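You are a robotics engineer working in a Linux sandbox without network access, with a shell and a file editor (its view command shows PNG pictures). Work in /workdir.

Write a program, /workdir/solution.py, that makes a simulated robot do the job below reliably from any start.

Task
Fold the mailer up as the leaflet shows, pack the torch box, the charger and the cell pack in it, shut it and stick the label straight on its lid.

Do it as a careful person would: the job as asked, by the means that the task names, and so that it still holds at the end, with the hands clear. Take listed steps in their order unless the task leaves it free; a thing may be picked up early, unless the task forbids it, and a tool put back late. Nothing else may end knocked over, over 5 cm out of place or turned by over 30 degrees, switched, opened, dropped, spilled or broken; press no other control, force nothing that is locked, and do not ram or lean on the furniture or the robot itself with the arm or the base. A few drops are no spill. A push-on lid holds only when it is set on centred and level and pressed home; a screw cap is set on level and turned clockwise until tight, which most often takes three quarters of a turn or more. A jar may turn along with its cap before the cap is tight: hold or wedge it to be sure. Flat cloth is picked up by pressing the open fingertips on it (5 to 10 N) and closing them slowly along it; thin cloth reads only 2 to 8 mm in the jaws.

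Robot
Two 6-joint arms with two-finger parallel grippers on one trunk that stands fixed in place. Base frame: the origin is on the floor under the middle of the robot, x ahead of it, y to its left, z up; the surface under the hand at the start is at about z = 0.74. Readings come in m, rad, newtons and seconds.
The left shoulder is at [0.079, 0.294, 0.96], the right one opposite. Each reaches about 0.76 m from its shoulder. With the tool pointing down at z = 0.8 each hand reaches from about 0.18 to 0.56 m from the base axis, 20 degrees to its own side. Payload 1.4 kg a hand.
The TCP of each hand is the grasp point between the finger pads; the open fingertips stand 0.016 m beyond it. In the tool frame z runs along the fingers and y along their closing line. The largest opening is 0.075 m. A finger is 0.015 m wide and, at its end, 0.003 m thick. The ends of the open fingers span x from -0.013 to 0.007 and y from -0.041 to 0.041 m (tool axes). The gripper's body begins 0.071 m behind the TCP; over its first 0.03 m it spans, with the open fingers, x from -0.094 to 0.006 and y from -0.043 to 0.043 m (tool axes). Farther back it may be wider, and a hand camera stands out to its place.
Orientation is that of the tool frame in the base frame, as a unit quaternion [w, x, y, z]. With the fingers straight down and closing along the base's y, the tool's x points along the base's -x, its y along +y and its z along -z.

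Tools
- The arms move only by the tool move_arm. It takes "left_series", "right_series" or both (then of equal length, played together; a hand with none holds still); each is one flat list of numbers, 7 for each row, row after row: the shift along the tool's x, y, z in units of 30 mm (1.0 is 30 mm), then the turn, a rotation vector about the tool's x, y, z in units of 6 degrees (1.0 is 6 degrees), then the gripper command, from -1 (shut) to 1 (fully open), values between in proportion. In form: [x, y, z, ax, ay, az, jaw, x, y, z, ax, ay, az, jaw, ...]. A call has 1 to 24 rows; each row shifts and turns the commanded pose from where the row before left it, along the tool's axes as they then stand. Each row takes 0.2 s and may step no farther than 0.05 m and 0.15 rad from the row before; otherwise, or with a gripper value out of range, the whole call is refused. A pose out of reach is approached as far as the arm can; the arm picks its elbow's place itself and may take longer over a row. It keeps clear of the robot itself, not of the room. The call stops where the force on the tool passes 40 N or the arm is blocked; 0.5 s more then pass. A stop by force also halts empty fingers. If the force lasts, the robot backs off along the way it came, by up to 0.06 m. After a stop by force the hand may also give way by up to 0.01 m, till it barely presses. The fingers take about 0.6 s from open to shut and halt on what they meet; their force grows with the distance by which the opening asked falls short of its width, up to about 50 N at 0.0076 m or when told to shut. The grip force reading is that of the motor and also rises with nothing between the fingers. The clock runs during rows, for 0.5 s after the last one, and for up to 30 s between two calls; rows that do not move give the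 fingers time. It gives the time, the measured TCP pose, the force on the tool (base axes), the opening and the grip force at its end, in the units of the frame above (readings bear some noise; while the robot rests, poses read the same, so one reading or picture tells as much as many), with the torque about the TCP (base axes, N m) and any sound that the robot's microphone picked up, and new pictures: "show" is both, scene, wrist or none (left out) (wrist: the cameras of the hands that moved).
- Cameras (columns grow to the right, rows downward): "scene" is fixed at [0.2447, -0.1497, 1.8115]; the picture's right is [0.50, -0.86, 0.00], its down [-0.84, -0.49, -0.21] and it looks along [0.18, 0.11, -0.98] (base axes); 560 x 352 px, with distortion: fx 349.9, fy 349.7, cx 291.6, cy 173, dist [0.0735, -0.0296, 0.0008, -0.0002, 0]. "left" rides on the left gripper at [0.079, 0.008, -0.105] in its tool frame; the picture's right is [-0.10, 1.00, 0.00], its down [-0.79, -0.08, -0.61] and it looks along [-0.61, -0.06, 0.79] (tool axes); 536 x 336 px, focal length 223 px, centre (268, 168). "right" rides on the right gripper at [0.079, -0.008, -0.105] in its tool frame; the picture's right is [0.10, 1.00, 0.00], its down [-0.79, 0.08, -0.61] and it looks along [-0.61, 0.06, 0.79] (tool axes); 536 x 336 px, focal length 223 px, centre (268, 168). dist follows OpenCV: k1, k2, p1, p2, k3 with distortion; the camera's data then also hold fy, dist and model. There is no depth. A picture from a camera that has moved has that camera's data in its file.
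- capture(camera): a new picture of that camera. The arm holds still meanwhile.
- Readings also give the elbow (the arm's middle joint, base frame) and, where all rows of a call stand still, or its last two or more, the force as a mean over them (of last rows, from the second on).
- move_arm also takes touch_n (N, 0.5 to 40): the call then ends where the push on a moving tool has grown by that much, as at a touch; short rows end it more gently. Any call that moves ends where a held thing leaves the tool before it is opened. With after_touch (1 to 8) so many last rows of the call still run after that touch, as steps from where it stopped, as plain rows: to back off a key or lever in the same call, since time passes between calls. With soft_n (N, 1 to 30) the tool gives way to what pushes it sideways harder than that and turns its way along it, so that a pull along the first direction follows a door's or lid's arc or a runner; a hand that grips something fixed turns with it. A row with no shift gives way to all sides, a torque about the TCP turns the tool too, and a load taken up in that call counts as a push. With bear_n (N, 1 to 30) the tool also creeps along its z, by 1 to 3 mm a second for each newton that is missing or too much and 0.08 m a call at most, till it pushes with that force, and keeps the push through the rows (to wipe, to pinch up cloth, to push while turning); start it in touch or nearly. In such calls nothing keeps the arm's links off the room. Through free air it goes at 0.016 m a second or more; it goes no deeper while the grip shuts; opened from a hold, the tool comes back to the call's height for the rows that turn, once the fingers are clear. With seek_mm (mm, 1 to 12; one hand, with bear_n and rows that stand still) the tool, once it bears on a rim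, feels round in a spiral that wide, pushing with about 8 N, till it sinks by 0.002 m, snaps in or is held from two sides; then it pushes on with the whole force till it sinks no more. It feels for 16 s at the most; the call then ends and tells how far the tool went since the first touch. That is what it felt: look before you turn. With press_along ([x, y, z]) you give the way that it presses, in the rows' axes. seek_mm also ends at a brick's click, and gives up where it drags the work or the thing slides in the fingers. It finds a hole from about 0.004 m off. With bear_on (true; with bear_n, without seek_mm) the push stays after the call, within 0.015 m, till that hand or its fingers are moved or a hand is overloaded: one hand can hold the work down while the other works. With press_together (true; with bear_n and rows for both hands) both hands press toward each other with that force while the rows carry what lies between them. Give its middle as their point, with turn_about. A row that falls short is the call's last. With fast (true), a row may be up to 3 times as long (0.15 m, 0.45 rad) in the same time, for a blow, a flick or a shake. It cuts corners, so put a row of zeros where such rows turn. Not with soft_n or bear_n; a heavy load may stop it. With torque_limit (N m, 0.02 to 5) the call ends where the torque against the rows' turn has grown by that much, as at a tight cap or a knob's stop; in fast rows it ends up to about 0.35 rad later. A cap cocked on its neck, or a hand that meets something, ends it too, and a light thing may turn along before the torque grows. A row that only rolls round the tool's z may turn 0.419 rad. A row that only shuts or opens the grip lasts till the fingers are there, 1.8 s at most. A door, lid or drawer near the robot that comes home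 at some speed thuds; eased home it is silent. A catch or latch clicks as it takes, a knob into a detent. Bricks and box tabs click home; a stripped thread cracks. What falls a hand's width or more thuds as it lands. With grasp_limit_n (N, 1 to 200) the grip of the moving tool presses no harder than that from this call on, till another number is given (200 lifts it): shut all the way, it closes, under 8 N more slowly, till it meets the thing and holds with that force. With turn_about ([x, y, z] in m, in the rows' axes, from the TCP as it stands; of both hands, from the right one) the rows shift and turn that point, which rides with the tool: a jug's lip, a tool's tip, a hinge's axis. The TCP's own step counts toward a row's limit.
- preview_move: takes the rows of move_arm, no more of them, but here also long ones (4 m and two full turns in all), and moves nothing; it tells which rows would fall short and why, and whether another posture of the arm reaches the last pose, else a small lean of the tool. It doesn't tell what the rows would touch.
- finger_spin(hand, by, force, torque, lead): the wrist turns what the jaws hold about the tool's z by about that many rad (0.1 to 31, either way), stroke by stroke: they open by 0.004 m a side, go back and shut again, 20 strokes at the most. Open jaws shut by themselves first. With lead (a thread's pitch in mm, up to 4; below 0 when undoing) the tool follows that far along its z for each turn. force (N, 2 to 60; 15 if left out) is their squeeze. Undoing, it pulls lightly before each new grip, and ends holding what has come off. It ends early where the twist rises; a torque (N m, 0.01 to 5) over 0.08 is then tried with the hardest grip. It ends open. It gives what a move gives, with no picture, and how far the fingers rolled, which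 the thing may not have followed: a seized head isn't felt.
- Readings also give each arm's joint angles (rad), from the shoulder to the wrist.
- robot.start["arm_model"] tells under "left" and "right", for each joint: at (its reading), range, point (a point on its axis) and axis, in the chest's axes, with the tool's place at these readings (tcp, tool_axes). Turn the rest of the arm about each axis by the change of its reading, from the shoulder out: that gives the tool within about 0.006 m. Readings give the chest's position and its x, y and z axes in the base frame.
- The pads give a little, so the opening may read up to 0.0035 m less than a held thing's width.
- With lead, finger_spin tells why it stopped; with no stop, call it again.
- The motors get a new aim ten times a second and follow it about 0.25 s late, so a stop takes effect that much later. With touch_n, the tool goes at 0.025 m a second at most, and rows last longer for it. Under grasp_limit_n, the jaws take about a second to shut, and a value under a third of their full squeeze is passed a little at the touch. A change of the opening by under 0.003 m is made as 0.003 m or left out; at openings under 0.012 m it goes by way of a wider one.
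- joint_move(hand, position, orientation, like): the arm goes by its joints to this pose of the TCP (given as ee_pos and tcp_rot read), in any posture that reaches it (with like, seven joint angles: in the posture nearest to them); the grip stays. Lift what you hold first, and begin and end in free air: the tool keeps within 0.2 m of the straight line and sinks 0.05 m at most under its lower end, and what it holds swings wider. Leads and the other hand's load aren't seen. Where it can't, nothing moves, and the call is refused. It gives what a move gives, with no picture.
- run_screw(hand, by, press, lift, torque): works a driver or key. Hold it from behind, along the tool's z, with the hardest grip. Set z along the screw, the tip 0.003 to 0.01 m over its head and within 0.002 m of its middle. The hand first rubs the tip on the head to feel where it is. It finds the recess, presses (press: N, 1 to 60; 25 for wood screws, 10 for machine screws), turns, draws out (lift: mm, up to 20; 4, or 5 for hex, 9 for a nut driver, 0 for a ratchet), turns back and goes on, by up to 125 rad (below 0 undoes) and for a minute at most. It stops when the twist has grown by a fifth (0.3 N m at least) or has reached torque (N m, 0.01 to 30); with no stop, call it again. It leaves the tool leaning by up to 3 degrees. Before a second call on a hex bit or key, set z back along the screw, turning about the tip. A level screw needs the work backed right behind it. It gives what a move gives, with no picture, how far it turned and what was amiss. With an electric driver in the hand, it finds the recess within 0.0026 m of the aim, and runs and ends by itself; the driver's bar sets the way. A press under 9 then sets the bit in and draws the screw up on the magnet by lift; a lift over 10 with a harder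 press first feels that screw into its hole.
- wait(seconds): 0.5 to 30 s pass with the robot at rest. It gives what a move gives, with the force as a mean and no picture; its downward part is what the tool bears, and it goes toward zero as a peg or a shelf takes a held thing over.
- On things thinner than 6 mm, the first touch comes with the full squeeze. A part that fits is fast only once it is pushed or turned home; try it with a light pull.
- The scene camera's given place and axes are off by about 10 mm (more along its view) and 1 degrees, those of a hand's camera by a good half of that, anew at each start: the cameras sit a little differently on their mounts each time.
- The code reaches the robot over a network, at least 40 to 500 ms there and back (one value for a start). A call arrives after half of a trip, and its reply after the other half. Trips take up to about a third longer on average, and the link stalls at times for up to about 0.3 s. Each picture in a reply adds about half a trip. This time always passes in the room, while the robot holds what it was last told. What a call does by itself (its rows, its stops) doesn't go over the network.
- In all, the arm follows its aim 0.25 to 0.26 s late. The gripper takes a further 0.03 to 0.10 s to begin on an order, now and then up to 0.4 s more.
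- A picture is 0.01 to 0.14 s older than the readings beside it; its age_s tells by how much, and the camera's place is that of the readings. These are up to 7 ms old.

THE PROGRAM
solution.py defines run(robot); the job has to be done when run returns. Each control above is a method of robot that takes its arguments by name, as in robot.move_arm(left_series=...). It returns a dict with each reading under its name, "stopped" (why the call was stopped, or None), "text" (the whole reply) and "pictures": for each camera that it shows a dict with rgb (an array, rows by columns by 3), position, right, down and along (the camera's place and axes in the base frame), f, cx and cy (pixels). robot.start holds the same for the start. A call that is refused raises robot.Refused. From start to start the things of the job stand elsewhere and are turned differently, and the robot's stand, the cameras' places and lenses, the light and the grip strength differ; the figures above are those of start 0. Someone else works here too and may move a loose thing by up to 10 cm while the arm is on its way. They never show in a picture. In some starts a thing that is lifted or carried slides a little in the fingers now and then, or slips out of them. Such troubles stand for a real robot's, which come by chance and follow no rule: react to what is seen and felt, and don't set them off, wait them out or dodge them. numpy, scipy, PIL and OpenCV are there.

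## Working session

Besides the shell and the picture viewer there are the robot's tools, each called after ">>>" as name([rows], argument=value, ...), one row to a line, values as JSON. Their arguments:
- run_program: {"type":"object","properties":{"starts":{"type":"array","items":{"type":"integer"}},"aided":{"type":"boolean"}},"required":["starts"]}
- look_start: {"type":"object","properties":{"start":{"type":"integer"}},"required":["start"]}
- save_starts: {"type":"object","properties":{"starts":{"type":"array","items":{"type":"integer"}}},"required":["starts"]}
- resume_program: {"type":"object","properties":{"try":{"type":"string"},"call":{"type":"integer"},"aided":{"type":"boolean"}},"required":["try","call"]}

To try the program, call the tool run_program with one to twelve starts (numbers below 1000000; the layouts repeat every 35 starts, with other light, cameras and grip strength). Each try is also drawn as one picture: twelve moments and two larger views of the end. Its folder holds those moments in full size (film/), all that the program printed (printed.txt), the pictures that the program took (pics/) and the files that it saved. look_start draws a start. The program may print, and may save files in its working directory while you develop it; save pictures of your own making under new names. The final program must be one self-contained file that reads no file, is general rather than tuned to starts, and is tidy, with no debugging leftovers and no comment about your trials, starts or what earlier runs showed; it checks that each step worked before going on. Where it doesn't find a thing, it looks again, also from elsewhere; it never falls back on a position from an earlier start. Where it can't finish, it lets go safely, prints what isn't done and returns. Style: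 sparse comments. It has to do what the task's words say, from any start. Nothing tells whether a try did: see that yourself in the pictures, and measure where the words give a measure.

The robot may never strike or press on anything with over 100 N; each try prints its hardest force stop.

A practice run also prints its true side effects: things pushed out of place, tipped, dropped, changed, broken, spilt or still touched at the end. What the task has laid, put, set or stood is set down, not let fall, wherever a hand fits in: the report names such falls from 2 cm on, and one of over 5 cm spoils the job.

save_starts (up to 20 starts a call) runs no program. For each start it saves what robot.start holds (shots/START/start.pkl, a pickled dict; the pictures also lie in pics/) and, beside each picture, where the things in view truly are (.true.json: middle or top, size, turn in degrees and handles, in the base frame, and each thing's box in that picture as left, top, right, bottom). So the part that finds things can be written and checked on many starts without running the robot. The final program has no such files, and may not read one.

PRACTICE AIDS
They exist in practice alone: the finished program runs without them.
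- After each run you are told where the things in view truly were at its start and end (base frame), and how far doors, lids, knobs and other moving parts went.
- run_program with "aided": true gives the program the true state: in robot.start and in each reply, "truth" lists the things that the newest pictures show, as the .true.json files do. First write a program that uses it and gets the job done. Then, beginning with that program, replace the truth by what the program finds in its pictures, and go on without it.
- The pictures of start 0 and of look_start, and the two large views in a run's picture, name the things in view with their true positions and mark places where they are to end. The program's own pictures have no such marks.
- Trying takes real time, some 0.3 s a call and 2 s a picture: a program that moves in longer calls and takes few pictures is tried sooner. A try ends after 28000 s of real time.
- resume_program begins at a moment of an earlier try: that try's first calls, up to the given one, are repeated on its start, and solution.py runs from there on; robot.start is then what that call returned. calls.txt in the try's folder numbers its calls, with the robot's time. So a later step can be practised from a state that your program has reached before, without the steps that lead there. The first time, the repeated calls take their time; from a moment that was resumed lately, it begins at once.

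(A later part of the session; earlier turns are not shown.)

```bash
cd /workdir && cat job.py
```

```text
# The hand's lean along a back ear's way round its hinge, with the back wall at 55 and at 90 degrees.
EAR_ANGLES = (-18, 25, 70, 105, 140, 180)
EAR_TURNS = vec([(62, 14, -59), (30, 42, -59), (33, 51, -35), (28, 48, -9), (26, 45, 11), (26, 42, 30)],
                [(84, 14, -59), (48, 39, -50), (62, 52, -39), (43, 55, 2), (21, 42, 23), (11, 16, 44)])

# Rolling a side flap: the hand's swing and lean, its opening, the outer fingertip (mm), and its push inward and down (N).
ROLL = [(62, 40, 70, -135, 16, 36, 0, 0), (62, 40, 70, -100, 16, 38, 4, 0), (45, 43, 62, -100, 17, 38, 4, 4), (25, 47, 55, -100, 19, 35, 4, 6),
        (10, 50, 48, -100, 22, 28, 3, 8), (0, 50, 38, -100, 24, 22, 2, 9), (0, 50, 27, -100, 24, 21, 1, 7)]


class Job(Sites):
    def until(self, what, done, step, tries=3):
        for _ in range(tries):
            if done():
                return
            step()
        if not done():
            raise Stuck('could not ' + what)

    def land(self, hand, u, v, turn, finger=0):
        self.go(hand, self.at(hand, u, v, 16, turn, finger), step=0.02)
        self.go(hand, self.at(hand, u, v, -8, turn, finger), step=0.005, rest=1)
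        return self.tip(hand, finger)[2]

    def pin(self, hand, u, v, turn, force=20):
        """Presses the blank on the table with a fingertip; true if it bears."""
        self.land(hand, u, v, turn)
        self.go(hand, self.pushing(hand, self.pose(hand), -EZ * force), step=0.012, tries=0)
        self.say('pin', hand)  #d
        if spread(self.cmd[hand], self.pose(hand)) < 0.015:
            self.unpin(hand)
            return False
        return True

    def unpin(self, hand, rise=0.04):
        self.go(hand, [raised(self.pose(hand), 0.003), raised(self.pose(hand), rise)], step=0.02)

    def on_panel(self, name, u, v, z=1.5, **angles):
        """Where a point of the flat blank now is (mm)."""
        return apply(fold({**self.angle, **angles})[name], vec(u, v, z) / 1000) * 1000

    def lift_ear(self):
        """Drags the left back ear up by its edge."""
        turn, finger, v = (90, 15, -12), 35, 85
        at = lambda u, z: self.at(L, u, v, z, turn, finger)
        z = self.land(L, -165, v, turn, finger)
        self.go(L, [at(-165, z - 3), at(-121, z - 3)], step=0.008)
        self.go(L, [at(-117, z + 20), at(-105, z + 45)])
        self.go(L, at(-175, z + 45), step=0.02)
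        self.look(['scene', L], 3, eLB=(15, 10), B=(0, 2))
        self.say('ear', L, z)  #d

    def raise_back(self):
        """Turns the back wall up a little by its ear, and presses the ear flat again."""
        pin = (-25, 25, (90, 22, -15))
        self.travel_both((self.at(L, -165, 85, 50, (90, 15, -12), 35), 0.07), (self.at(R, *pin[:2], 50, pin[2]), 0))
        if not (self.unmoved() and self.pin(R, *pin)):
            return
        self.until('lift an ear', lambda: self.angle['eLB'] > 12, self.lift_ear, 4)
        turn, finger, v = (90, -8, -42), 20, 92
        self.go(L, (self.at(L, -190, v, 40, turn, finger), 0.04))
        z = self.land(L, -172, v, turn, finger)
        self.go(L, [self.at(L, u, v, z + 1, turn, finger) for u in (-165, -116)], step=0.008)
        G = self.at(L, -104, v, z + 12, turn)
        self.go(L, (G, 0), step=0.004, rest=3, grasp_limit_n=30)
        self.say('grip', L, z)  #d
        swing = lambda a: self.M @ fold({'B': a})['B'] @ inv(self.M) @ G
        self.go(L, [swing(a) for a in (15, 30, 45, 60, 45, 25)], step=0.008, turn=0.08)
        self.go(L, [(swing(25), 0.02), swing(25), swing(25) @ frame(-EZ * 0.07)], step=0.015)
        self.say('swung')  #d
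        press = lambda v, z: self.at(L, -138, v, z, (90, 5, -20))
        self.go(L, [(press(74, 65), 0), press(74, 35)])
        self.go(L, press(77, 4), step=0.008, rest=1)
        self.say('flat', L)  #d
        self.go(L, [press(76, 40), press(85, 80)])
        self.unpin(R)
        self.look(B=(16, 8), eLB=(5, 8))
        self.say('raised')  #d

    def behind_lid(self, a, force=0, out=0):
        """A finger behind the lid, on its way round the back wall's hinge."""
        s, c, r = np.sin(rad(a)), np.cos(rad(a)), np.interp(a, [50, 100], [135, 112])
        turn = (90, np.interp(a, [0, 60], [20, 0]), np.interp(a, [25, 60], [-55, -70]))
        return self.at(L, np.interp(a, [0, 60], [-80, -58]) - out, 61.5 + r * c, r * s + 3, turn, 0, (0, -force * s, force * c))

    def leave_lid(self, *angles):
        exits = [T for T in (self.behind_lid(angles[-1], out=out) for out in (125, 100, 70, 40)) if self.reach(L, T) > 0.004]
        self.go(L, [self.behind_lid(a) for a in angles] + exits[:1], step=0.025)

    def fold_back(self):
        """Gets a finger under the lid and lays the back wall well over."""
        turn, first = (0, -7, 36), max(1, self.angle['B'] - 30)
        v = next((v for v in (-42, -36, -30) if self.reach(R, forcing(R, self.at(R, -50, v, 0, turn), -EZ * 20, TIP)) > 0.004), -24)
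        self.travel_both((raised(self.behind_lid(first, out=110), 0.04), 0), (self.at(R, -50, v, 50, turn), 0))
        if not (self.unmoved() and self.pin(R, -50, v, turn)):
            return
        self.go(L, [self.behind_lid(first + 6, out=95), self.behind_lid(first, out=80), self.behind_lid(first)], step=0.01)
        self.say('in', L)  #d
        self.go(L, [self.behind_lid(a, a / 40 * (a > 50)) for a in (10, 20, 30, 45, 60, 75, 90, 105, 120, 135) if a > first], step=0.02, rest=1)
        self.say(135, L)  #d
        self.leave_lid(120, 100, 80, 60, 45)
        self.unpin(R)
        self.look(shift=10, B=(65, 10), lid=(5, 6), tuck=(0, 4), eLB=(5, 6), eRB=(0, 3), wL=(5, 6))
        self.say('back')  #d

    def tip_over(self):
        """Lays the mailer on its back."""
        B = self.angle['B']

        def lid(a, before=5, u=-20):
            s, c = np.sin(rad(a)), np.cos(rad(a))
            return self.at(L, u, 61.5 + 140 * c - before * s, 140 * s + before * c, (90, 42, 0))
        self.stand_off(R)
        self.travel(L, lid(B, 70, -40), 0)
        self.go(L, lid(B, 20))
        self.go(L, [lid(a) for a in (B - 15, B - 30, 20)], step=0.012)
        self.go(L, [self.at(L, -30, 160, 190, (90, 42, 0)), self.at(L, -220, 100, 230, (70, 30, 0))], step=0.04)
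        self.look(shift=10, floor=(B - 6, 8), B=(B - 6, 8), lid=(0, 4))
        self.say('over')  #d

    def on_front(self, hand, bend=90, tilt=0, back=0):
        return self.at(hand, *self.on_panel('F', -62, -95.5, floor=tilt, F=bend), (0, 27, 90 - tilt - bend)) @ frame(-EZ * back)

    def fold_front(self):
        """Takes the front wall of the mailer that lies on its back, and brings it down upright."""
        self.until('tip the mailer over', lambda: self.angle['floor'] > 30, self.tip_over)
        t, F, B = (self.angle[k] for k in ('floor', 'F', 'B'))
        self.stand_off(L)
        self.travel(R, self.on_front(R, F, t, 0.07), 0.075)
        self.go(R, self.on_front(R, F, t), step=0.025)
        self.go(R, (self.on_front(R, F, t), 0), rest=4, grasp_limit_n=30)
        self.say('grip', R)  #d
        if not self.holds(R, 0.003, 0.002):
            self.go(R, [(self.on_front(R, F, t), 0.075)] * 3 + [self.on_front(R, F, t, 0.07)])
            self.look(shift=15, floor=(t, 15), B=(B, 8))
            return
        way, start = [], self.M
        for s in (0.2, 0.4, 0.6, 0.8, 1):
            self.M = blend(start, self.sites['left ears'], s)
            way.append(self.on_front(R, F + s * (90 - F), t * (1 - s)))
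        way += [self.on_front(R, a) for a in (100, 110, 120, 128) if self.reach(R, self.on_front(R, a)) > 0.004]
        self.go(R, way, step=0.02, rest=1)
        self.say('over', len(way), R)  #d
        self.go(R, [*way[:4:-1], self.on_front(R, 80), self.on_front(R)], step=0.02)
        self.settle(R, self.on_front(R))
        self.say('down', R)  #d
        self.holder, self.grip = R, inv(self.M) @ self.on_front(R)
        self.follow()
        self.look(shift=8, F=(90, 3), B=(B, 8), floor=(0, 2))
        self.take_hold(R)

    def hold_front(self, hand):
        """Takes the upright front wall, over from the other hand if that holds it."""
        self.travel(hand, self.on_front(hand, back=0.07), 0.04)
        if not (self.holder or self.unmoved()):
            return
        self.go(hand, self.on_front(hand), step=0.02)
        self.settle(hand, self.on_front(hand), 1)
        self.go(hand, (self.cmd[hand], 0), rest=4, grasp_limit_n=30)
        self.say('taken', hand)  #d
        if not self.holds(hand, 0.003, 0.002):
            self.let_go(hand, 0.04, 0.07)
            self.look()
            return
        if self.holder:
            self.let_go(self.holder, 0.03, 0.07)
        self.take_hold(hand)

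    def take_hold(self, hand):
        self.holder, self.grip = hand, inv(self.M) @ self.pose(hand)

    def follow(self):
        """The held mailer is where the hand has got to."""
        T = self.M @ self.grip
        D = self.pose(self.holder) @ inv(T)
        self.M = frame((apply(D, T[:3, 3]) - T[:3, 3]) * [1, 1, 0]) @ about(T[:3, 3], EZ * rotvec(D[:3, :3])[2]) @ self.M

    def carry(self, stage):
        """Slides the held mailer to a stage's site."""
        goal, hand = self.sites[stage], self.holder
        for near in (0.012, 0.025):
            if spread(self.M, goal) > near:
                if spread(self.M, goal) > 0.04:
                    self.stand_off(OTHER[hand])
                self.go(hand, [raised(blend(self.M, goal, s) @ self.grip, 0.002) for s in (0.25, 0.5, 0.75, 1)], step=0.02)
                self.settle(hand, goal @ self.grip)
                self.follow()
                self.look(shift=12)
                self.say('carried', goal, hand)  #d
                self.take_hold(hand)

    def hold_side(self, hand, v=-8, z=25, lean=32):
        at = lambda z: self.at(hand, -95, v, z, (90, lean, 0))
        self.travel(hand, at(95), 0.034)
        if self.holder or self.unmoved():
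            self.go(hand, at(z), step=0.02)
            self.go(hand, (at(z), 0), rest=6, grasp_limit_n=30)
            self.say('hold', hand)  #d
            if self.holds(hand, 0.0095, 0.004):
                self.take_hold(hand)
            else:
                self.let_go(hand, 0.034)
                self.look()

    def steady(self, hand, *grip):
        """Makes this hand the one that holds the box, by its side wall."""
        before = self.holder
        self.until('take hold of a side wall', lambda: self.holder == hand, lambda: self.hold_side(hand, *grip))
        if before == OTHER[hand]:
            self.let_go(before, 0.03)

    def bracing(self, level, force):
        """The holder's command against a push on the box (N, in the mailer's frame)."""
        return self.pushing(self.holder, level, -self.M[:3, :3] @ force)

    def let_go(self, hand, jaw=0.04, back=0):
        T = self.pose(hand)
        self.go(hand, [T, (T, jaw), T, T, T @ frame(-EZ * back) if back else raised(T, 0.075)], step=0.025)
        if self.holder == hand:
            self.holder = None

    def round_ear(self, hand, wall, psi, rho=None):
        """A finger on an ear that stands at the angle psi."""
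        v, rho = (81.5, rho or 42) if wall == 'B' else (-91.5, rho or 38)
        turn = (0, 32, np.interp(psi, [0, 90], [10, 0]))
        if wall == 'B':
            turns = EAR_TURNS[0] + (EAR_TURNS[1] - EAR_TURNS[0]) * np.clip((self.angle['B'] - 55) / 35, 0, 1)
            turn = [np.interp(psi, EAR_ANGLES, column) for column in turns.T]
        u, v, z = self.on_panel(wall, -95 - rho * np.cos(rad(psi)), v, 1.5 + rho * np.sin(rad(psi)))
        return self.at(hand, u, v + max(0, 10 - z), max(z, 10), turn)

    def fold_ear(self, hand, wall):
        name = f'e{hand[0].upper()}{wall}'
        way = lambda *a: self.round_ear(hand, wall, *a)
        first = max(self.angle[name] - 22, -18) if wall == 'B' else self.angle[name] - 30
        if wall == 'B':
            self.travel(hand, raised(way(first + 8, 100), 0.02), 0)
            self.go(hand, [way(first + 6, 85), way(first)], step=0.01)
            self.say('behind', hand)  #d
        else:
            self.travel(hand, raised(way(first), 0.06), 0)
        if self.stopped:
            self.follow()
            self.look(shift=10)
            return
        self.go(hand, [way(a) for a in np.linspace(first, 184 if wall == 'B' else 190, 11)], step=0.012)
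        self.say(wall, hand)  #d
        self.go(hand, [way(160), way(130), way(130) @ frame(-EZ * 0.08) if wall == 'B' else raised(way(130), 0.06)], step=0.02)
        self.follow()
        self.look(['scene', hand], 3, B=(self.angle['B'] - 4, 8), **{name: (88, 12)})
        self.say('off')  #d

    def fold_ears(self, hand):
        for wall in 'BF':
            self.until('fold in an ear', lambda: self.angle[f'e{hand[0].upper()}{wall}'] > 72, lambda: self.fold_ear(hand, wall))

    def hold_ears(self):
        """The right hand sets the back wall upright by its ear, which brings its palm down on the front ear."""
        def swing(a, lean):
            return self.M @ fold({'B': a - 96})['B'] @ inv(self.M) @ self.at(R, -95, 30, 12, (90, 53 + lean, 0))
        self.until('fold in an ear', lambda: self.angle['eRF'] > 82, lambda: self.fold_ear(R, 'F'))
        B = self.angle['B']
        lean = next((a for a in (0, 10, 20) if all(self.reach(R, swing(B, a) @ frame(-EZ * d)) > 0.004 for d in (0, 0.07))), 30)
        self.travel(R, swing(B, lean) @ frame(-EZ * 0.07), 0.036)
        self.go(R, swing(B, lean), step=0.015)
        self.settle(R, swing(B, lean), 1)
        self.go(R, (self.cmd[R], 0), rest=4, grasp_limit_n=40)
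        self.say('ear held', lean, R, self.hinge_z())  #d
        if self.holds(R, 0.003, 0.002):
            way = [self.pushing(R, swing(B + s * (96 - 1.5 * lean - B), lean), -EZ * 3 * s) for s in (0.25, 0.5, 0.75, 1)]
            self.go(R, way, step=0.008, turn=0.07)
            self.say('swung', R, self.hinge_z())  #d
            if not lean:
                self.go(R, self.pushing(R, swing(96, 0), -EZ * 14, 0.55 * TIP + 0.45 * PALM), step=0.012, rest=2)
                self.follow()
                self.look(shift=4, B=(88, 8), F=(90, 3))
                self.say('palm', R, self.hinge_z())  #d
                if self.angle['B'] > 82:
                    self.let_go(L, 0.04, 0.07)
                    self.take_hold(R)
                    return
        self.let_go(R, 0.036, 0.075)
        self.follow()
        self.look(B=(58, 12), eRF=(86, 8))

    def ease_wing(self, hand):
        """Pushes a wing back, out of the side flap's way."""
        def at(angle):
            a = rad(angle)
            return self.at(hand, *self.on_panel('lid', -87 - 41 * np.cos(max(a, 0)), 195, 41 * np.sin(a) + 6), (90, 55, 0))
        name = 'w' + hand[0].upper()
        first = min(self.angle[name], 70) + 35
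        self.travel(hand, frame(-self.M[:3, 1] * 0.02) @ at(first), 0)
        self.go(hand, [at(a) for a in np.linspace(first, -48, 5)] + [at(40)], step=0.012)
        self.angle.update({name: 0, 'lid': self.angle['lid'] - 6})
        self.say('eased', hand)  #d

    def under_flap(self, hand, a, r=100, jaw=0):
        turn = (90, np.interp(a, [15, 65], [25, 40]), -60)
        return self.at(hand, -101 - r * np.cos(rad(a)), 16, 2 + r * np.sin(rad(a)), turn, -jaw / 2), jaw / 1000

    def raise_flap(self, hand):
        """The holder tilts the mailer, so that a finger gets under the side flap; the jaws then open beneath it."""
        n, level, under = hand[0].upper(), self.cmd[self.holder], lambda *a: self.under_flap(hand, *a)
        tilted = about(apply(self.M, EX * 0.099 * SIDE[hand]), self.M[:3, 1] * rad(8) * SIDE[hand]) @ level
        first = np.clip(self.angle[n + 'o'] - 12, 0, 50)
        self.travel(hand, *under(12 + first, 165))
        self.move(**{hand: under(3.5 + first, 160), self.holder: tilted}, step=0.015, rest=1)
        self.say('tilted', hand)  #d
        self.go(hand, under(6 + first, 105), step=0.015)
        self.say('in', hand)  #d
        self.move(**{hand: [under(20 + 0.6 * first), under(35 + 0.3 * first)], self.holder: level}, step=0.015)
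        self.go(hand, [under(50), under(65)] + [under(65, 100, jaw) for jaw in (14, 28, 42, 56, 70)], step=0.015)
        self.follow()
        self.look(['scene', hand], 3, **{n + 'o': (58, 12), n + 't': (10, 8), n + 'i': (8, 8)})
        self.say('up', hand)  #d

    def roll_side(self, hand):
        """One finger stands behind the outer wall, the other rolls the rest of the flap over it and down; true if it went down."""
        n, holder, level, heavier = hand[0].upper(), self.holder, self.cmd[self.holder], 0
        if hand == L or self.angle['w' + n] > 7:
            self.ease_wing(hand)
        self.raise_flap(hand)
        if self.angle[n + 'o'] < 35:
            return False
        for k, (side, lean, jaw, u, v, z, inward, down) in enumerate(ROLL):
            for _ in range(3):
                way = self.at(hand, u, v, z, (90, lean, -side), jaw / 2, (inward, 0, -down - heavier)), jaw / 1000
                self.insist(**{hand: way, holder: self.bracing(level, EX * SIDE[hand] * inward)}, step=0.012)
                self.say(side, jaw, heavier, hand)  #d
                got = self.tip(hand, jaw / 2)
                heavier = np.clip(heavier + 0.2 * (got[2] - z), -4, 9) if down else 0
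                if got[2] < z + 8 or not down:
                    break
            caught = k == 1 and self.tip(hand)[0] < -104
            if caught:
                break
        self.go(holder, level, step=0.012)
        rolled = not caught and got[2] < z + 16
        if not rolled:
            self.go(hand, [self.pose(hand), self.under_flap(hand, 75, 120, 70), self.under_flap(hand, 60, 170, 70)], step=0.015)
        self.follow()
        if not rolled:
            self.look(**{n + 'o': (55, 20), n + 't': (15, 20), n + 'i': (10, 20), 'w' + n: (20, 15)})
            self.say('not rolled', caught)  #d
        return rolled

    def lock(self, hand):
        """Pinches the rolled wall and presses its tabs home with the palm."""
        at = lambda z, force=0, point=PALM: self.at(hand, -95, 24, z, (90, 50, 0), 0, (0, 0, -force), point)
        n, clicks = hand[0].upper(), self.clicks
        for _ in range(5):
            for squeeze in (25, 35, 48, 48, 48):
                self.insist(**{hand: (at(21), 0)}, step=0.008, rest=6, grasp_limit_n=squeeze)
                self.say('pinch', squeeze, hand)  #d
                if self.width(hand) < 0.0108:
                    break
            if self.width(hand) < 0.004:
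                break
            for force in (8, 16, 22, 27) if self.width(hand) < 0.013 else ():
                self.go(hand, (at(14, force), 0), step=0.01, rest=5, grasp_limit_n=10)
                self.say('palm', force, hand)  #d
                if self.clicks > clicks + 1 or self.stopped:
                    break
            if self.clicks > clicks:
                break
            self.go(hand, [at(20), (at(20), 0.032), at(20), at(18, 12, TIP)], step=0.012, rest=2)
            self.say('again', hand)  #d
        self.go(hand, [at(20), (at(20), 0.034), at(20), raised(at(20), 0.07)], step=0.02)
        self.follow()
        self.look(B=(88, 5), F=(89, 3), **{n + 'o': (90, 8), n + 't': (82, 8), n + 'i': (98, 12), f'e{n}F': (90, 2), f'e{n}B': (90, 2)})
        self.say('locked', self.clicks - clicks)  #d

    def lock_side(self, hand):
        n = hand[0].upper()

        def step():
            if self.roll_side(hand):
                self.lock(hand)
        self.until('lock a side wall', lambda: self.angle[n + 't'] + self.angle[n + 'i'] > 165, step, 4)

    def back_step(self):
        if self.angle['B'] > 10:
            self.fold_back()
        elif spread(self.M, self.sites['flat']) < 0.018:
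            self.raise_back()
        else:
            self.slide(self.sites['flat'])

    def erect(self):
        self.until('fold up the back wall', lambda: self.angle['B'] > 50, self.back_step, 14)
        self.mark('back')  #d
        self.until('fold up the front wall', lambda: self.holder == R, self.fold_front)
        self.mark('front')  #d
        self.fold_ears(L)
        self.until('take over the front wall', lambda: self.holder == L, lambda: self.hold_front(L))
        self.carry('right ears')
        self.fold_ears(R)
        self.mark('ears')  #d
        self.carry('left side')
        self.until('set the back wall upright', lambda: self.holder == R, self.hold_ears, 5)
        self.mark('upright')  #d
        self.lock_side(L)
        self.mark('left')  #d
        self.steady(L)
        self.carry('right side')
        self.lock_side(R)
        self.mark('right')  #d
```

```bash
cd /workdir && cat job2.py
```

```text
    def fetch(self):
        """Brings the open box back to where it is packed and shut."""
        self.until('take hold of the box', lambda: self.holder == L, lambda: self.hold_front(L))
        self.carry('packing')
        self.let_go(L, 0.034)
        for hand in HANDS:
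            self.stand_off(hand)
        self.look()

    def astray(self):
        return spread(self.M, self.sites['packing']) > 0.045

    def pack(self, name, u, shove=0):
        """Sets an item on the mailer's floor at u, after sliding it there by `shove` to make room (mm)."""
        if self.astray():
            self.fetch()
        margin, hand, G = self.best_grasp(name, [self.find(name)], grasps((35, 30, 40)))
        if margin < 0.002:
            self.park(name, card_balls(self.M, self.angle) + [0, 0, 0, 0.03])
            _, hand, G = self.best_grasp(name, [self.things[name]], grasps((35, 30, 40)))
        held = self.pick(hand, name, G)
        if held is None:
            return
        place = lambda u: self.M @ flat(u / 1000, 0.005, np.pi * (G[1, 0] > 0), 0.003)
        try:
            self.lift(hand)
            self.approach(**{hand: lambda: (raised(place(u + shove) @ held, 0.08), 0)})
            self.settle(hand, raised(place(u + shove) @ held, 0.08))
            self.go(hand, raised(self.cmd[hand], -0.068), step=0.015)
            if shove:
                self.go(hand, frame(-self.M[:3, 0] * shove / 1000) @ self.cmd[hand], step=0.008)
            self.go(hand, raised(self.cmd[hand], -0.015), step=0.005, rest=1)
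            self.say('put', hand)  #d
            self.release(hand, name, place(u), 0.085)
            self.record('packed', CAMERAS, name=name)  #d
            self.say('at', self.true_place(name))  #d
            self.packed.append(name)
        except Slipped:
            self.lose(hand, name)
        self.stand_off(hand)

    def riding(self, panel, G, **angles):
        """The pose G, given for the upright lid, carried along with `panel`."""
        return self.M @ fold({**self.angle, **angles})[panel] @ inv(fold({'B': 90})[panel]) @ inv(self.M) @ G

    def grip_edge(self, hand, panel, G, jaw):
        """Takes a panel of the standing lid from above, with fingers that never lean toward the robot."""
        def pose(rise=0):
            T = self.riding(panel, G)
            back = max(0.03 - T[:3, 2] @ self.M[:3, 1], 0)
            return about(apply(T, TIP), self.M[:3, 0] * back) @ T @ frame(-EZ * rise)
        self.travel(hand, pose(0.055), jaw)
        self.look(**{name: (self.angle[name], 6) for name in ('lid', panel)})
        self.go(hand, [pose(0.05), pose()], step=0.02)
        self.go(hand, (pose(), 0), rest=6, grasp_limit_n=32)
        self.say('grip', hand)  #d
        if not self.holds(hand, 0.003, 0.002):
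            self.let_go(hand, jaw, 0.055)
            self.look(**{name: (self.angle[name], 12) for name in ('lid', panel)})
            return False
        return True

    def bend_wing(self, hand):
        """Gives a wing a first bend, by its top edge."""
        name, G = 'w' + hand[0].upper(), lambda: self.at(hand, -124, 61.5, 146, (0, 30, 0))
        pose = lambda wing, rise=0: self.riding(name, G(), B=90, lid=0, **{name: wing}) @ frame(-EZ * rise)
        if self.grip_edge(hand, name, G(), 0.05):
            self.go(hand, [pose(w) for w in (35, 50, 70, 85, 102, 80, 55) if self.reach(hand, pose(w)) > 0.003], step=0.012)
            self.say('bent', hand)  #d
            self.go(hand, [(pose(*a), 0.025) for a in ((55,), (54,), (53,), (52, 0.06))], step=0.02)
            self.follow()
            self.look(lid=(0, 6), **{name: (47, 10)})
            self.say('wing')  #d

    def pinch_wing(self, hand):
        """Sweeps a wing in from the side and pinches it against the lid, so that it stays square to it."""
        def pose(wing, r, behind, force=0, jaw=None):
            jaw = r * np.sin(rad(wing)) + behind + 3 if jaw is None else jaw
            p = self.on_panel('lid', -92 - r * np.cos(rad(wing)), 195, -behind)
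            return self.at(hand, *p, (0, 57, self.angle['B'] + self.angle['lid'] - 90), max(jaw, 6) / 2, (force, 0, 0)), jaw / 1000

        def sweep(*way, **options):
            brace = [self.bracing(level, EX * SIDE[hand] * 0.6 * a[3]) for a in way]
            self.insist(**{hand: [pose(*a) for a in way], self.holder: brace}, **options)
            self.say(way[-1][0], hand)  #d
        level = self.cmd[self.holder]
        self.travel(hand, *pose(14, 62, 10))
        sweep((25, 38, 10, 0), (50, 36, 10, 1), (70, 38, 9, 3), step=0.008)
        sweep((90, 42, 8, 4), (115, 44, 5, 4), step=0.008)
        sweep((135, 44, 2, 3), step=0.008)
        sweep((150, 40, 0, 2), (165, 37, 0, 1), (175, 36, 0, 0, 0), step=0.002, rest=4, grasp_limit_n=30)
        self.insist(**{hand: [pose(*a) for a in ((160, 38, 2), (135, 44, 6), (100, 42, 9), (70, 45, 10), (35, 66, 12))]}, step=0.008)
        self.follow()
        self.look(lid=(self.angle['lid'], 6), **{'w' + hand[0].upper(): (88, 8)})
        self.say('wing')  #d

    def backstop(self, u=-45, v=68, z=35):
        return self.at(R, u, v, z, (90, 4 + (v - 68) / 2, -38))

    def back_up(self):
        """Sets a finger behind the back wall."""
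        if not self.backed:
            self.travel(R, self.backstop(-75, 90, 45), 0)
            self.go(R, [self.backstop(v=78), self.backstop()], step=0.015)
            self.backed = True

    def back_off(self):
        if self.backed:
            self.go(R, [self.backstop(v=82), self.backstop(-90, 90, 70)], step=0.02)
            self.backed = False

    def bend_tuck(self):
        """Bends the tuck flap forward by its edge, and the lid back under it."""
        G = lambda: self.at(L, -10, 61.5, 214, (0, 47, 0))
        grasp = lambda turn, lid, rise=0: self.riding('tuck', G(), B=90, lid=lid, tuck=turn - lid) @ frame(-EZ * rise)
        if not self.grip_edge(L, 'tuck', G(), 0.06):
            return
        level, way = self.cmd[R], [(40, -13, 2), (55, -20, 3), (68, -26, 3.5), (77, -30, 3.5), (85, -32, 3.5)]
        way = [(self.pushing(L, grasp(*a), self.M[:3, 1] * force), force) for *a, force in way if self.reach(L, grasp(*a)) > 0.004]
        self.insist(left=[T for T, _ in way], right=[self.bracing(level, EY * 0.6 * force) for _, force in way], step=0.012)
        self.say('turned', len(way), L)  #d
        self.insist(left=[grasp(66, -15), grasp(62, 2)], right=level, step=0.012)
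        self.go(L, [(grasp(62, 2), 0.03)] * 2 + [grasp(60, 2, 0.055)], step=0.02)
        self.follow()
        self.look(lid=(0, 8), tuck=(58, 10))
        self.say('tuck')  #d

    def astride(self, lid, depth, jaw, behind=0, tilt=0, force=0, along=0):
        """The left hand over the lid's edge; its rear finger lies `depth` mm down the lid."""
        p = self.on_panel('lid', 6, 244 - depth, -behind, B=90, lid=lid)
        return self.at(L, *p, (0, 59, lid - tilt), max(jaw, 6) / 2, (0, along * 0.3, -force - along)), jaw / 1000

    def vee(self, lid, force):
        return self.astride(lid, 45, 50, 0, 28, force)

    def take_lid(self):
        """The front finger folds the tuck flap over, until flap and lid lie between the fingers."""
        def crease(share, tuck, force, behind, r=39):
            tilt = np.interp(tuck, [40, 85, 110], [8, 22, 26])
            jaw = (r * np.sin(rad(tuck)) + behind + 3) / np.cos(rad(tilt))
            depth = jaw * np.sin(rad(tilt)) - r * np.cos(rad(tuck))
            return self.astride(lid + share * (10 - lid), depth, jaw, behind, tilt, along=force)
        lid, tuck = self.angle['B'] + self.angle['lid'] - 90, min(self.angle['tuck'], 75)
        first, jaw = crease(0, tuck - 25, 0, 18)
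        self.travel(L, raised(first, 0.03), jaw)
        self.go(L, [first, crease(0, tuck + 2, 1, 16)], step=0.012)
        self.say('landed', L)  #d
        for way in ([(0.4, 80, 3.5, 12), (0.7, 92, 4.5, 8)], [(1, 102, 4.5, 6, 42), (1, 110, 4, 4, 44)]):
            self.go(L, [crease(*a) for a in way], step=0.006)
            self.say(way[-1][1], L)  #d
        self.insist(left=self.vee(10, 3), step=0.003, rest=2)
        self.follow()
        self.look(lid=(10, 6), tuck=(116, 12))
        self.say('vee', L)  #d

    def shut_lid(self):
        """Holds lid and tuck flap between the fingers, and brings them down into the box."""
        self.take_lid()
        if self.angle['tuck'] < 100:
            self.insist(left=[self.vee(10, 0), self.astride(4, 30, 70, 10, 22), self.astride(0, -70, 70, 15, 10)], step=0.015)
            self.look(lid=(0, 8), tuck=(58, 15))
            return
        self.let_go(R, 0.026)
        self.back_up()
        self.say('backed', R)  #d
        for way in ([(20, 3), (28, 4), (40, 4)], [(54, 4), (68, 5)]):
            self.insist(left=[self.vee(*a) for a in way], step=0.01)
            self.say('lowered', way[-1][0], L)  #d
        for jaw, tilt in ((52, 39), (54, 50), (60, 60), (72, 66)):
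            self.insist(left=self.astride(71, 48, jaw, 0, tilt, 6), step=0.006)
        self.say('tilted', L)  #d
        self.press_lid()

    def press_lid(self, force=16):
        self.go(L, [self.astride(90, 48, 72, 0, 85, f) for f in (6, force)], step=0.008, rest=3)
        self.say('pressed', L)  #d
        self.go(L, [self.astride(90, 48, 72, 10, 85), self.astride(90, 48, 72, 70, 85)], step=0.015)
        self.look(lid=(88, 8), tuck=(92, 3), wL=(90, 2), wR=(90, 2))
        self.say('shut')  #d

    def lid_step(self):
        if self.angle['lid'] > 60:
            self.travel(L, *self.astride(self.angle['lid'], 48, 72, 30, self.angle['lid'] - 5))
            return self.press_lid(22)
        hand = R if self.angle['wR'] < 80 else L
        wing = self.angle['w' + hand[0].upper()]
        self.back_off()
        self.steady(OTHER[hand], -27, 40, 47)
        self.carry('packing')
        if wing < 32:
            self.bend_wing(hand)
        elif wing < 80:
            self.pinch_wing(hand)
        elif self.angle['tuck'] < 48:
            self.bend_tuck()
        else:
            self.shut_lid()

    def label_grip(self, P, style, bend, pitch, jaw=0, back=0):
        """The pose whose lower finger lies under a near corner of a label at P, turned up by `bend`."""
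        corner, lean = style
        b, p, turn = rad(bend), rad(pitch), ori(90 - 90 * corner, lean, corner * (90 - pitch))
        tip = vec(30 * corner, -16 - 31.7 * np.cos(b), 31.7 * np.sin(b)) + (13 - back) * vec(0, np.cos(p), -np.sin(p))
        return P @ frame((tip + jaw / 2 * vec(0, np.sin(p), np.cos(p))) / 1000 - turn @ TIP, turn), jaw / 1000

    def label_place(self, style):
        return self.M @ frame([0.015 if style[0] < 0 else 0, 0.002, 0.0645])

    def laying(self, style, slope, rise=0, back=0):
        """The held label slopes down to its far edge, which lies on the lid."""
        P = self.label_place(style)
        tilt = about(apply(P, [0, 0.0475, 0]), -P[:3, 0] * rad(slope))
        return raised(tilt @ self.label_grip(P, style, 22 - slope, 22 - slope, 0, back)[0], rise / 1000)

    def label_ways(self):
        """For each style of grip: the margin with which it takes the label, its pitch, and how far it can turn the label up."""
        P = self.things['feeder'] @ LABEL_ON_FEEDER

        def ease(style, pitch, top):
            way = [(-14, pitch, 45, 70), (-14, pitch, 45), (pitch, pitch, 0), (top, top, 0), (top, top, 0, 50)]
            margin = min(0.03, *(self.reach(R, self.label_grip(P, style, *a)[0]) for a in way))
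            return margin - 1e-4 * (abs(style[1] - 10) + abs(pitch - 35) + 4 * (88 - top) + 10 * style[0] + 10)
        styles = [(corner, lean) for corner in (-1, 1) for lean in range(-20, 35, 10)]
        return {s: max((ease(s, p, t), p, t) for p in (25, 35, 45, 55, 65, 72) for t in (88, 80, 72)) for s in styles}

    def label_margins(self, ways):
        """A function that tells each style's margin for a place of the box."""
        poses = {s: [inv(self.M) @ self.laying(s, *a) for a in ((22, 40), (2, 6, 30))] for s in sorted(ways, key=ways.get)[-7:]}
        return lambda M: {s: min(ways[s][0], *(self.reach(R, M @ T) for T in some)) + 0.1 * ways[s][0] for s, some in poses.items()}

    def take_label(self):
        """Takes the label's free edge between the fingers and peels it up off the feeder."""
        label = lambda: self.things['feeder'] @ LABEL_ON_FEEDER
        self.find('feeder')
        ways = self.label_ways()
        margins = self.label_margins(ways)(self.M)
        style = max(margins, key=margins.get)
        _, pitch, top = ways[style]
        self.say('label', style, pitch, top, margins[style])  #d
        at = lambda *a: self.label_grip(label(), style, *a)
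        jaw = min(18 + 13 * np.tan(rad(pitch)) + 12 / np.cos(rad(pitch)), 75)
        self.until('get at the label', lambda: self.hover(R, 'feeder', at(-14, pitch, jaw)[0], jaw / 1000), lambda: None)
        self.go(R, at(-14, pitch, jaw, 30), step=0.015)
        self.settle(R, at(-14, pitch, jaw, 30)[0])
        off = self.cmd[R] @ inv(at(-14, pitch, jaw, 30)[0])
        shifted = lambda *way: [(off @ T, w) for T, w in (at(*a) for a in way)]
        self.go(R, shifted((-14, pitch, jaw)), step=0.01, rest=1)
        self.say('under', apply(inv(label()) @ self.pose(R), TIP) * 1000, apply(inv(label()) @ at(-14, pitch, jaw)[0], TIP) * 1000, self.label_state())  #d
        self.go(R, shifted(*[(b, pitch, jaw) for b in np.linspace(0, pitch, 4)]), step=0.005, rest=1)
        self.go(R, shifted(*[(pitch, pitch, w) for w in np.linspace(jaw, 0, 7)]), step=0.005, rest=3, grasp_limit_n=40)
        self.record('label', CAMERAS)  #d
        self.say('gripped', self.width(R), self.label_state())  #d
        for p, force in [(p, f) for p in (60, 72, 80, 88) for f in (3, 6) if pitch <= p <= top]:
            way = label()[:3, :3] @ vec(0, -np.cos(rad(p)), np.sin(rad(p)))
            self.go(R, forcing(R, off @ at(p, p)[0], way * force, TIP), step=0.008, rest=2)
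            gone = (apply(self.pose(R), TIP) - apply(at(p, p)[0], TIP)) @ way
            self.say('peel', p, force, gone, self.robot.truth.get('label', {}).get('tilt'))  #d
            if gone > 0.01:
                break
        self.go(R, raised(self.pose(R), 0.07), step=0.008)
        self.record('label', CAMERAS)  #d
        self.say(self.label_state())  #d
        return style

    def lay_label(self, style):
        """Lays the label on from its far edge, pins it with the other hand, lets go and presses it down all over."""
        def press(u, v, z, force=0):
            u, v, _ = apply(inv(self.M) @ self.label_place(style), [u / 1000, v / 1000, 0]) * 1000
            return self.at(L, u, v, z, (90, 5, -28), 0, (0, 0, -force))
        sheet = vec(*[[u, v, 0, 0.008] for u in (-0.045, 0, 0.045) for v in (-0.045, 0, 0.045)])
        self.load[R] = placed(inv(self.label_grip(np.eye(4), style, 0, 0)[0]), sheet)
        self.approach(left=lambda: (self.at(L, -120, -40, 200, (0, 30, 0)), 0), right=lambda: (self.laying(style, 22, 40), 0))
        self.settle(R, self.laying(style, 22, 40))
        off = self.cmd[R] @ inv(self.laying(style, 22, 40))
        self.go(R, off @ self.laying(style, 22, 15), step=0.01)
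        self.record('label', CAMERAS)  #d
        self.say(self.label_state())  #d
        self.go(R, [off @ self.laying(style, a) for a in (22, 15, 8, 2)], step=0.004, rest=2)
        self.say(self.label_state())  #d
        self.load[R] = NOTHING
        self.travel(L, press(-25, 28, 100))
        self.go(L, [press(-25, 28, 75), press(-25, 28, 64), press(-25, 28, 64, 10)], step=0.008, rest=2)
        self.go(R, (off @ self.laying(style, 2, 6), 0.014), rest=3)
        self.go(R, [off @ self.laying(style, 2, *a) for a in ((3, 28), (45, 30))], step=0.006)
        self.go(L, [press(-25, 28, 64), press(-25, 28, 80)], step=0.01)
        self.stand_off(R)
        self.say(self.label_state())  #d
        for u, v in ((0, 32), (32, 32), (32, 0), (0, 0), (-32, 0), (-32, -32), (0, -32), (32, -32)):
            self.go(L, [press(u, v, 80), press(u, v, 64), press(u, v, 64, 10), press(u, v, 64, 10), press(u, v, 64), press(u, v, 80)], step=0.012)
        self.stand_off(L)
        self.record('label', CAMERAS)  #d
        self.say(self.label_state())  #d

    def prepare(self):
        margins = self.label_margins(self.label_ways())
        self.plan(lambda M: max(margins(M).values()))

    def finish(self):
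        self.fetch()
        self.packed, self.backed = [], False
        for name, u, shove in (('torch box', -36, 0), ('charger', -10, 25), ('cell pack', 37, 0)):
            self.until('pack the ' + name, lambda: name in self.packed, lambda: self.pack(name, u, shove), 5)
        self.mark('packed')  #d
        self.until('shut the lid', lambda: self.angle['lid'] > 84, self.lid_step, 14)
        self.back_off()
        self.stand_off(L)
        self.mark('shut')  #d
        self.lay_label(self.take_label())
        self.mark('label')  #d
```

```bash
cd /workdir && cat ll.sh lg.sh; for s in 10 12 2 21; do echo "--- $s"; grep -n -A9 " tuck |" runs/105_start$s/log.txt | head -22 | cut -c1-200 | sed -e 's/Li=[0-9]* Lt=[0-9]* Lo=[0-9]* Ri=[0-9]* Rt=[0-9]* Ro=[0-9]* //' -e 's/e[LR][FB]=[0-9]* //g'; done
```

```text
#!/bin/bash
# ll.sh RUN FROM TO : log without the settled hinges
W=400 ./lg.sh $1 "$2" "$3" | sed -E 's/ e[LR][FB]=(8[5-9]|9[0-4])\b//g; s/ F=(8[7-9]|9[0-2])\b//; s/ [LR]o=(89|90|91)\b//g' | if [ -n "$LID" ]; then sed -E 's/ [LR]i=(9[0-9]|10[0-6])\b//g; s/ [LR]t=(7[4-9]|8[0-9]|90)\b//g; s/ B=(8[8-9]|9[0-2])\b//; s/ [LR][oit][+-][0-9]+//g; s/ e[LR][FB][+-][0-9]+//g'; else cat; fi | cut -c1-${C:-150}
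#!/bin/bash
# lg.sh RUN FROM [TO] : compact log
grep -vE "site |parking|^  File|^    [a-z~^ ]" runs/$1/log.txt | sed -n "/$2/,/${3:-NEVER}/p" | sed -E 's/ \(1 is at the shoulder\)//; s/; the commanded pose is now the measured one//' | cut -c1-${W:-170}
--- 10
193:#427 tuck | Ri=98 Rt=82 Ro=90 F=90 B=90 tuck=57 wL=94 wR=95 (419 10 -92)
194-#430 landed l tip 6 68 198 F -1 -5 -1 w52.2 | Ri=98 Rt=82 Ro=90 F=90 lid=-2 tuck=58 wL=94 wR=95 (419 10 -92)
195-#431 92 l tip 3 50 173 F 0 6 8 w54.5 | Ri=98 Rt=82 Ro=90 F=90 lid=16 tuck=61 wL=94 wR=95 (419 10 -92)
196-#432 110 l tip 8 44 171 F -0 -3 7 w54.5 | Ri=98 Rt=82 Ro=90 F=90 lid=16 tuck=75 wL=94 wR=95 (419 10 -92)
197-   look #436 q0.80/111 dM -1 -2 -0.2 tuck+38
198-   OVERRIDE tuck
199-#436 vee l tip 9 41 171 F -0 1 8 w50.4 | Li=98 Lt=81 Rt=82 Ro=90 F=90 lid=16 tuck=75 wL=94 wR=95 (419 10 -92)
200-   look #440 q0.81/157 dM 0 -1 0.2
201-#443 landed l tip 6 45 196 F 1 -1 0 w55.4 | Lt=81 Rt=82 Ro=90 F=90 B=91 lid=7 tuck=58 wL=94 wR=95 (419 11 -92)
202-#444 92 l tip 5 41 174 F -0 -2 4 w55.4 | Lt=81 Rt=82 Ro=90 F=90 B=91 lid=16 tuck=71 wL=94 wR=95 (419 11 -92)
--- 12
217:#446 tuck | Ri=99 Rt=82 Ro=90 F=90 lid=-3 tuck=55 wL=94 wR=95 (425 -3 -92)
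218-#449 landed l tip 5 58 202 F 0 3 1 w52.4 | Ri=99 Rt=82 Ro=90 F=90 tuck=58 wL=94 wR=95 (425 -3 -92)
219-#450 92 l tip 3 47 172 F 2 6 6 w54.3 | Ri=99 Rt=82 Ro=90 F=90 lid=20 tuck=55 wL=94 wR=95 (425 -3 -92)
220-#451 110 l tip 7 47 172 F 1 2 7 w54.1 | = (425 -3 -92)
221-   look #455 q0.61/71 dM 1 -4 1.2 Li-5 Lt+4 tuck+59
222-   OVERRIDE tuck
223-#455 vee l tip 8 52 160 F 2 3 5 w49.9 | Li=101 Lt=78 Rt=82 Ro=90 F=90 lid=20 tuck=55 wL=94 wR=95 (425 -3 -92)
224-   look #459 q0.75/110 dM 3 -0 -0.8 Li-5 Lt+4
225-#462 landed l tip 6 34 198 F 0 -1 1 w52.8 | Li=101 Lt=78 Rt=82 Ro=90 F=90 lid=12 tuck=57 wL=94 wR=95 (419 2 -89)
226-#463 92 l tip 8 37 175 F -1 -4 5 w53.9 | Li=101 Lt=78 Rt=82 Ro=90 F=90 lid=19 tuck=65 wL=94 wR=95 (419 2 -89)
--- 2
256:#496 tuck | Ri=100 Rt=80 Ro=90 F=90 B=90 tuck=56 wL=94 wR=94 (424 46 -88)
257-#499 landed l tip 6 64 201 F 0 6 3 w52.2 | Ri=100 Rt=80 Ro=90 F=90 tuck=58 wL=94 wR=94 (424 46 -88)
258-#500 92 l tip 2 52 163 F 0 3 3 w54.4 | Ri=100 Rt=80 Ro=90 F=90 lid=19 tuck=56 wL=94 wR=94 (424 46 -88)
259-#501 110 l tip 3 53 159 F -0 -0 3 w54.1 | = (424 46 -88)
260-   look #505 q0.71/72 dM -2 -0 0.1 Li-7 Lt+5 tuck+61 wR-4
261-   OVERRIDE tuck
262-#505 vee l tip 4 52 156 F -2 2 5 w49.9 | Li=104 Lt=75 Rt=80 Ro=90 F=90 B=91 lid=19 tuck=56 wL=94 wR=94 (424 46 -88)
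263-   look #509 q0.77/123 dM 0 1 -0.2
264-#512 landed l tip 4 36 199 F -0 -2 -1 w52.8 | Lt=75 Rt=80 Ro=90 F=89 B=91 lid=9 tuck=57 wL=94 wR=94 (419 49 -87)
265-#513 92 l tip 6 36 176 F -0 0 5 w54.1 | Lt=75 Rt=80 Ro=90 F=89 B=91 lid=19 tuck=69 wL=94 wR=94 (419 49 -87)
--- 21
355:#634 tuck | Ri=98 Rt=82 Ro=90 F=90 B=90 tuck=56 wL=94 wR=94 (431 0 -87)
356-#637 landed l tip 6 66 201 F 1 4 1 w53.3 | Ri=98 Rt=82 Ro=90 F=90 tuck=58 wL=94 wR=94 (431 0 -87)
357-#638 92 l tip -1 51 157 F -0 4 3 w54.2 | Ri=98 Rt=82 Ro=90 F=90 lid=22 tuck=56 wL=94 wR=94 (431 1 -87)
358-#639 110 l tip -0 53 153 F -1 0 3 w54.0 | = (431 0 -87)
359-   look #643 q0.70/77 dM -0 -2 -0.2 Li-5 Lt+4 Rt-5 Ro-5 tuck+51
360-   OVERRIDE tuck
361-#643 vee l tip 1 52 151 F -2 2 4 w49.8 | Li=102 Lt=77 Lo=90 Rt=82 Ro=90 F=90 B=91 lid=22 tuck=56 wL=94 wR=94 (431 0 -87)
362-   look #647 q0.83/97 dM 1 1 -1.0 Li-5 Rt-5 Ro-5
363-#650 landed l tip 7 34 197 F -0 -0 2 w53.9 | Lt=77 Rt=82 Ro=90 F=90 B=91 lid=13 tuck=56 wL=94 wR=94 (428 2 -85)
364-#651 92 l tip 5 40 173 F -1 -1 6 w53.9 | Lt=77 Rt=82 Ro=90 F=90 B=91 lid=22 tuck=61 wL=94 wR=94 (428 2 -85)
```

```bash
cd /workdir && diff <(sed -n '/def backstop/,/def label_grip/p' old/v7/job2.py) <(sed -n '/def backstop/,/def label_grip/p' job2.py) | head -150
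```

```text
1,2c1,2
<     def backstop(self, v=68, z=35):
<         return self.at(R, -45, v, z, (90, 4, -38))
---
>     def backstop(self, u=-45, v=68, z=35):
>         return self.at(R, u, v, z, (90, 4 + (v - 68) / 2, -38))
7,8c7,8
<             self.approach(right=lambda: (self.backstop(105, 70), 0))
<             self.go(R, [self.backstop(85), self.backstop()], step=0.015)
---
>             self.travel(R, self.backstop(-75, 90, 45), 0)
>             self.go(R, [self.backstop(v=78), self.backstop()], step=0.015)
13c13
<             self.go(R, [self.backstop(90, 40), self.backstop(105, 90)], step=0.02)
---
>             self.go(R, [self.backstop(v=82), self.backstop(-90, 90, 70)], step=0.02)
17,29c17,29
<         """Gives the tuck flap a first bend."""
<         def grasp(tuck=0, rise=0):
<             return self.riding('tuck', self.at(L, 10, 61.5, 214, (0, 42, 0)), tuck=max(tuck, self.angle['tuck'])) @ frame(-EZ * rise)
<         self.back_up()
<         self.travel(L, grasp(0, 0.07), 0.06)
<         self.go(L, grasp(), step=0.02)
<         self.go(L, (grasp(), 0), rest=6, grasp_limit_n=25)
<         self.say('grip', L)  #d
<         turns = [grasp(a) for a in (20, 40, 55, 70, 78, 86) if self.reach(L, grasp(a)) > 0.004]
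<         self.go(L, turns + [grasp(55), grasp(40)], step=0.012)
<         self.say('turned', len(turns), L)  #d
<         self.go(L, [(grasp(40), 0.03)] * 2 + [grasp(38, 0.055)], step=0.02)
<         self.look(lid=(self.angle['lid'] + 2, 6), tuck=(36, 10))
---
>         """Bends the tuck flap forward by its edge, and the lid back under it."""
>         G = lambda: self.at(L, -10, 61.5, 214, (0, 47, 0))
>         grasp = lambda turn, lid, rise=0: self.riding('tuck', G(), B=90, lid=lid, tuck=turn - lid) @ frame(-EZ * rise)
>         if not self.grip_edge(L, 'tuck', G(), 0.06):
>             return
>         level, way = self.cmd[R], [(40, -13, 2), (55, -20, 3), (68, -26, 3.5), (77, -30, 3.5), (85, -32, 3.5)]
>         way = [(self.pushing(L, grasp(*a), self.M[:3, 1] * force), force) for *a, force in way if self.reach(L, grasp(*a)) > 0.004]
>         self.insist(left=[T for T, _ in way], right=[self.bracing(level, EY * 0.6 * force) for _, force in way], step=0.012)
>         self.say('turned', len(way), L)  #d
>         self.insist(left=[grasp(66, -15), grasp(62, 2)], right=level, step=0.012)
>         self.go(L, [(grasp(62, 2), 0.03)] * 2 + [grasp(60, 2, 0.055)], step=0.02)
>         self.follow()
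>         self.look(lid=(0, 8), tuck=(58, 10))
34,35c34,35
<         p = self.on_panel('lid', 5, 244 - depth, -behind, B=90, lid=lid)
<         return self.at(L, *p, (0, 57, lid - tilt), max(jaw, 6) / 2, (0, along * 0.3, -force - along)), jaw / 1000
---
>         p = self.on_panel('lid', 6, 244 - depth, -behind, B=90, lid=lid)
>         return self.at(L, *p, (0, 59, lid - tilt), max(jaw, 6) / 2, (0, along * 0.3, -force - along)), jaw / 1000
38c38
<         return self.astride(lid, 46, 42, 0, 23, force)
---
>         return self.astride(lid, 45, 50, 0, 28, force)
40c40
<     def take_lid(self, lid):
---
>     def take_lid(self):
42c42,43
<         def crease(lid, tuck, force, behind, r=40, tilt=22):
---
>         def crease(share, tuck, force, behind, r=39):
>             tilt = np.interp(tuck, [40, 85, 110], [8, 22, 26])
44,54c45,57
<             return self.astride(lid, jaw * np.sin(rad(tilt)) - r * np.cos(rad(tuck)), jaw, behind, tilt, along=force)
<         self.back_up()
<         tuck = self.angle['tuck']
<         first, jaw = crease(self.angle['B'] + self.angle['lid'] - 90, max(tuck - 25, 5), 0, 18)
<         self.travel(L, raised(first, 0.06), jaw)
<         self.go(L, [first, crease(lid - 4, tuck - 4, 0, 15)], step=0.015)
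<         for way in ([(45, 2.5, 13), (60, 4, 12)], [(75, 4.5, 10), (90, 4.5, 8)], [(105, 4.5, 6, 42), (118, 4, 4, 44)]):
<             if way[-1][0] > tuck + 5:
<                 self.go(L, [crease(lid, *a) for a in way if a[0] > tuck + 5], step=0.006)
<                 self.say(way[-1][0], L)  #d
<         self.insist(left=self.vee(lid, 2), step=0.003, rest=2)
---
>             depth = jaw * np.sin(rad(tilt)) - r * np.cos(rad(tuck))
>             return self.astride(lid + share * (10 - lid), depth, jaw, behind, tilt, along=force)
>         lid, tuck = self.angle['B'] + self.angle['lid'] - 90, min(self.angle['tuck'], 75)
>         first, jaw = crease(0, tuck - 25, 0, 18)
>         self.travel(L, raised(first, 0.03), jaw)
>         self.go(L, [first, crease(0, tuck + 2, 1, 16)], step=0.012)
>         self.say('landed', L)  #d
>         for way in ([(0.4, 80, 3.5, 12), (0.7, 92, 4.5, 8)], [(1, 102, 4.5, 6, 42), (1, 110, 4, 4, 44)]):
>             self.go(L, [crease(*a) for a in way], step=0.006)
>             self.say(way[-1][1], L)  #d
>         self.insist(left=self.vee(10, 3), step=0.003, rest=2)
>         self.follow()
>         self.look(lid=(10, 6), tuck=(116, 12))
57,66d59
<     def leave_vee(self, lid):
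<         self.insist(left=[self.vee(lid, 0), self.astride(lid - 6, 30, 70, 10, 22), self.astride(lid - 10, -70, 70, 15, 22)], step=0.015)
<         self.look(shift=10, lid=(lid - 12, 8), tuck=(68, 15), **{w: (self.angle[w], 6) for w in ('wL', 'wR')})
<         self.say('left')  #d
< 
<     def crease_tuck(self):
<         """Creases the tuck flap while the half-folded wings prop the lid on the side walls."""
<         self.take_lid(25)
<         self.leave_vee(25)
< 
69,72c62,69
<         self.take_lid(14)
<         self.look(lid=(14, 6), tuck=(130, 15))
<         if self.angle['tuck'] < 110:
<             return self.leave_vee(14)
---
>         self.take_lid()
>         if self.angle['tuck'] < 100:
>             self.insist(left=[self.vee(10, 0), self.astride(4, 30, 70, 10, 22), self.astride(0, -70, 70, 15, 10)], step=0.015)
>             self.look(lid=(0, 8), tuck=(58, 15))
>             return
>         self.let_go(R, 0.026)
>         self.back_up()
>         self.say('backed', R)  #d
76c73
<         for jaw, tilt in ((49, 38), (53, 50), (60, 60), (72, 66)):
---
>         for jaw, tilt in ((52, 39), (54, 50), (60, 60), (72, 66)):
89d85
<         wings, tuck = min(self.angle['wL'], self.angle['wR']), self.angle['tuck']
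92,98c88,98
<             self.press_lid(22)
<         elif self.astray():
<             self.back_off()
<             self.fetch()
<         elif wings < 35 and tuck < 20:
<             self.bend_wings()
<         elif tuck < 22:
---
>             return self.press_lid(22)
>         hand = R if self.angle['wR'] < 80 else L
>         wing = self.angle['w' + hand[0].upper()]
>         self.back_off()
>         self.steady(OTHER[hand], -27, 40, 47)
>         self.carry('packing')
>         if wing < 32:
>             self.bend_wing(hand)
>         elif wing < 80:
>             self.pinch_wing(hand)
>         elif self.angle['tuck'] < 48:
100,104d99
<         elif tuck < 56:
<             self.crease_tuck()
<         elif wings < 80:
<             self.back_off()
<             self.pinch_wings()
```

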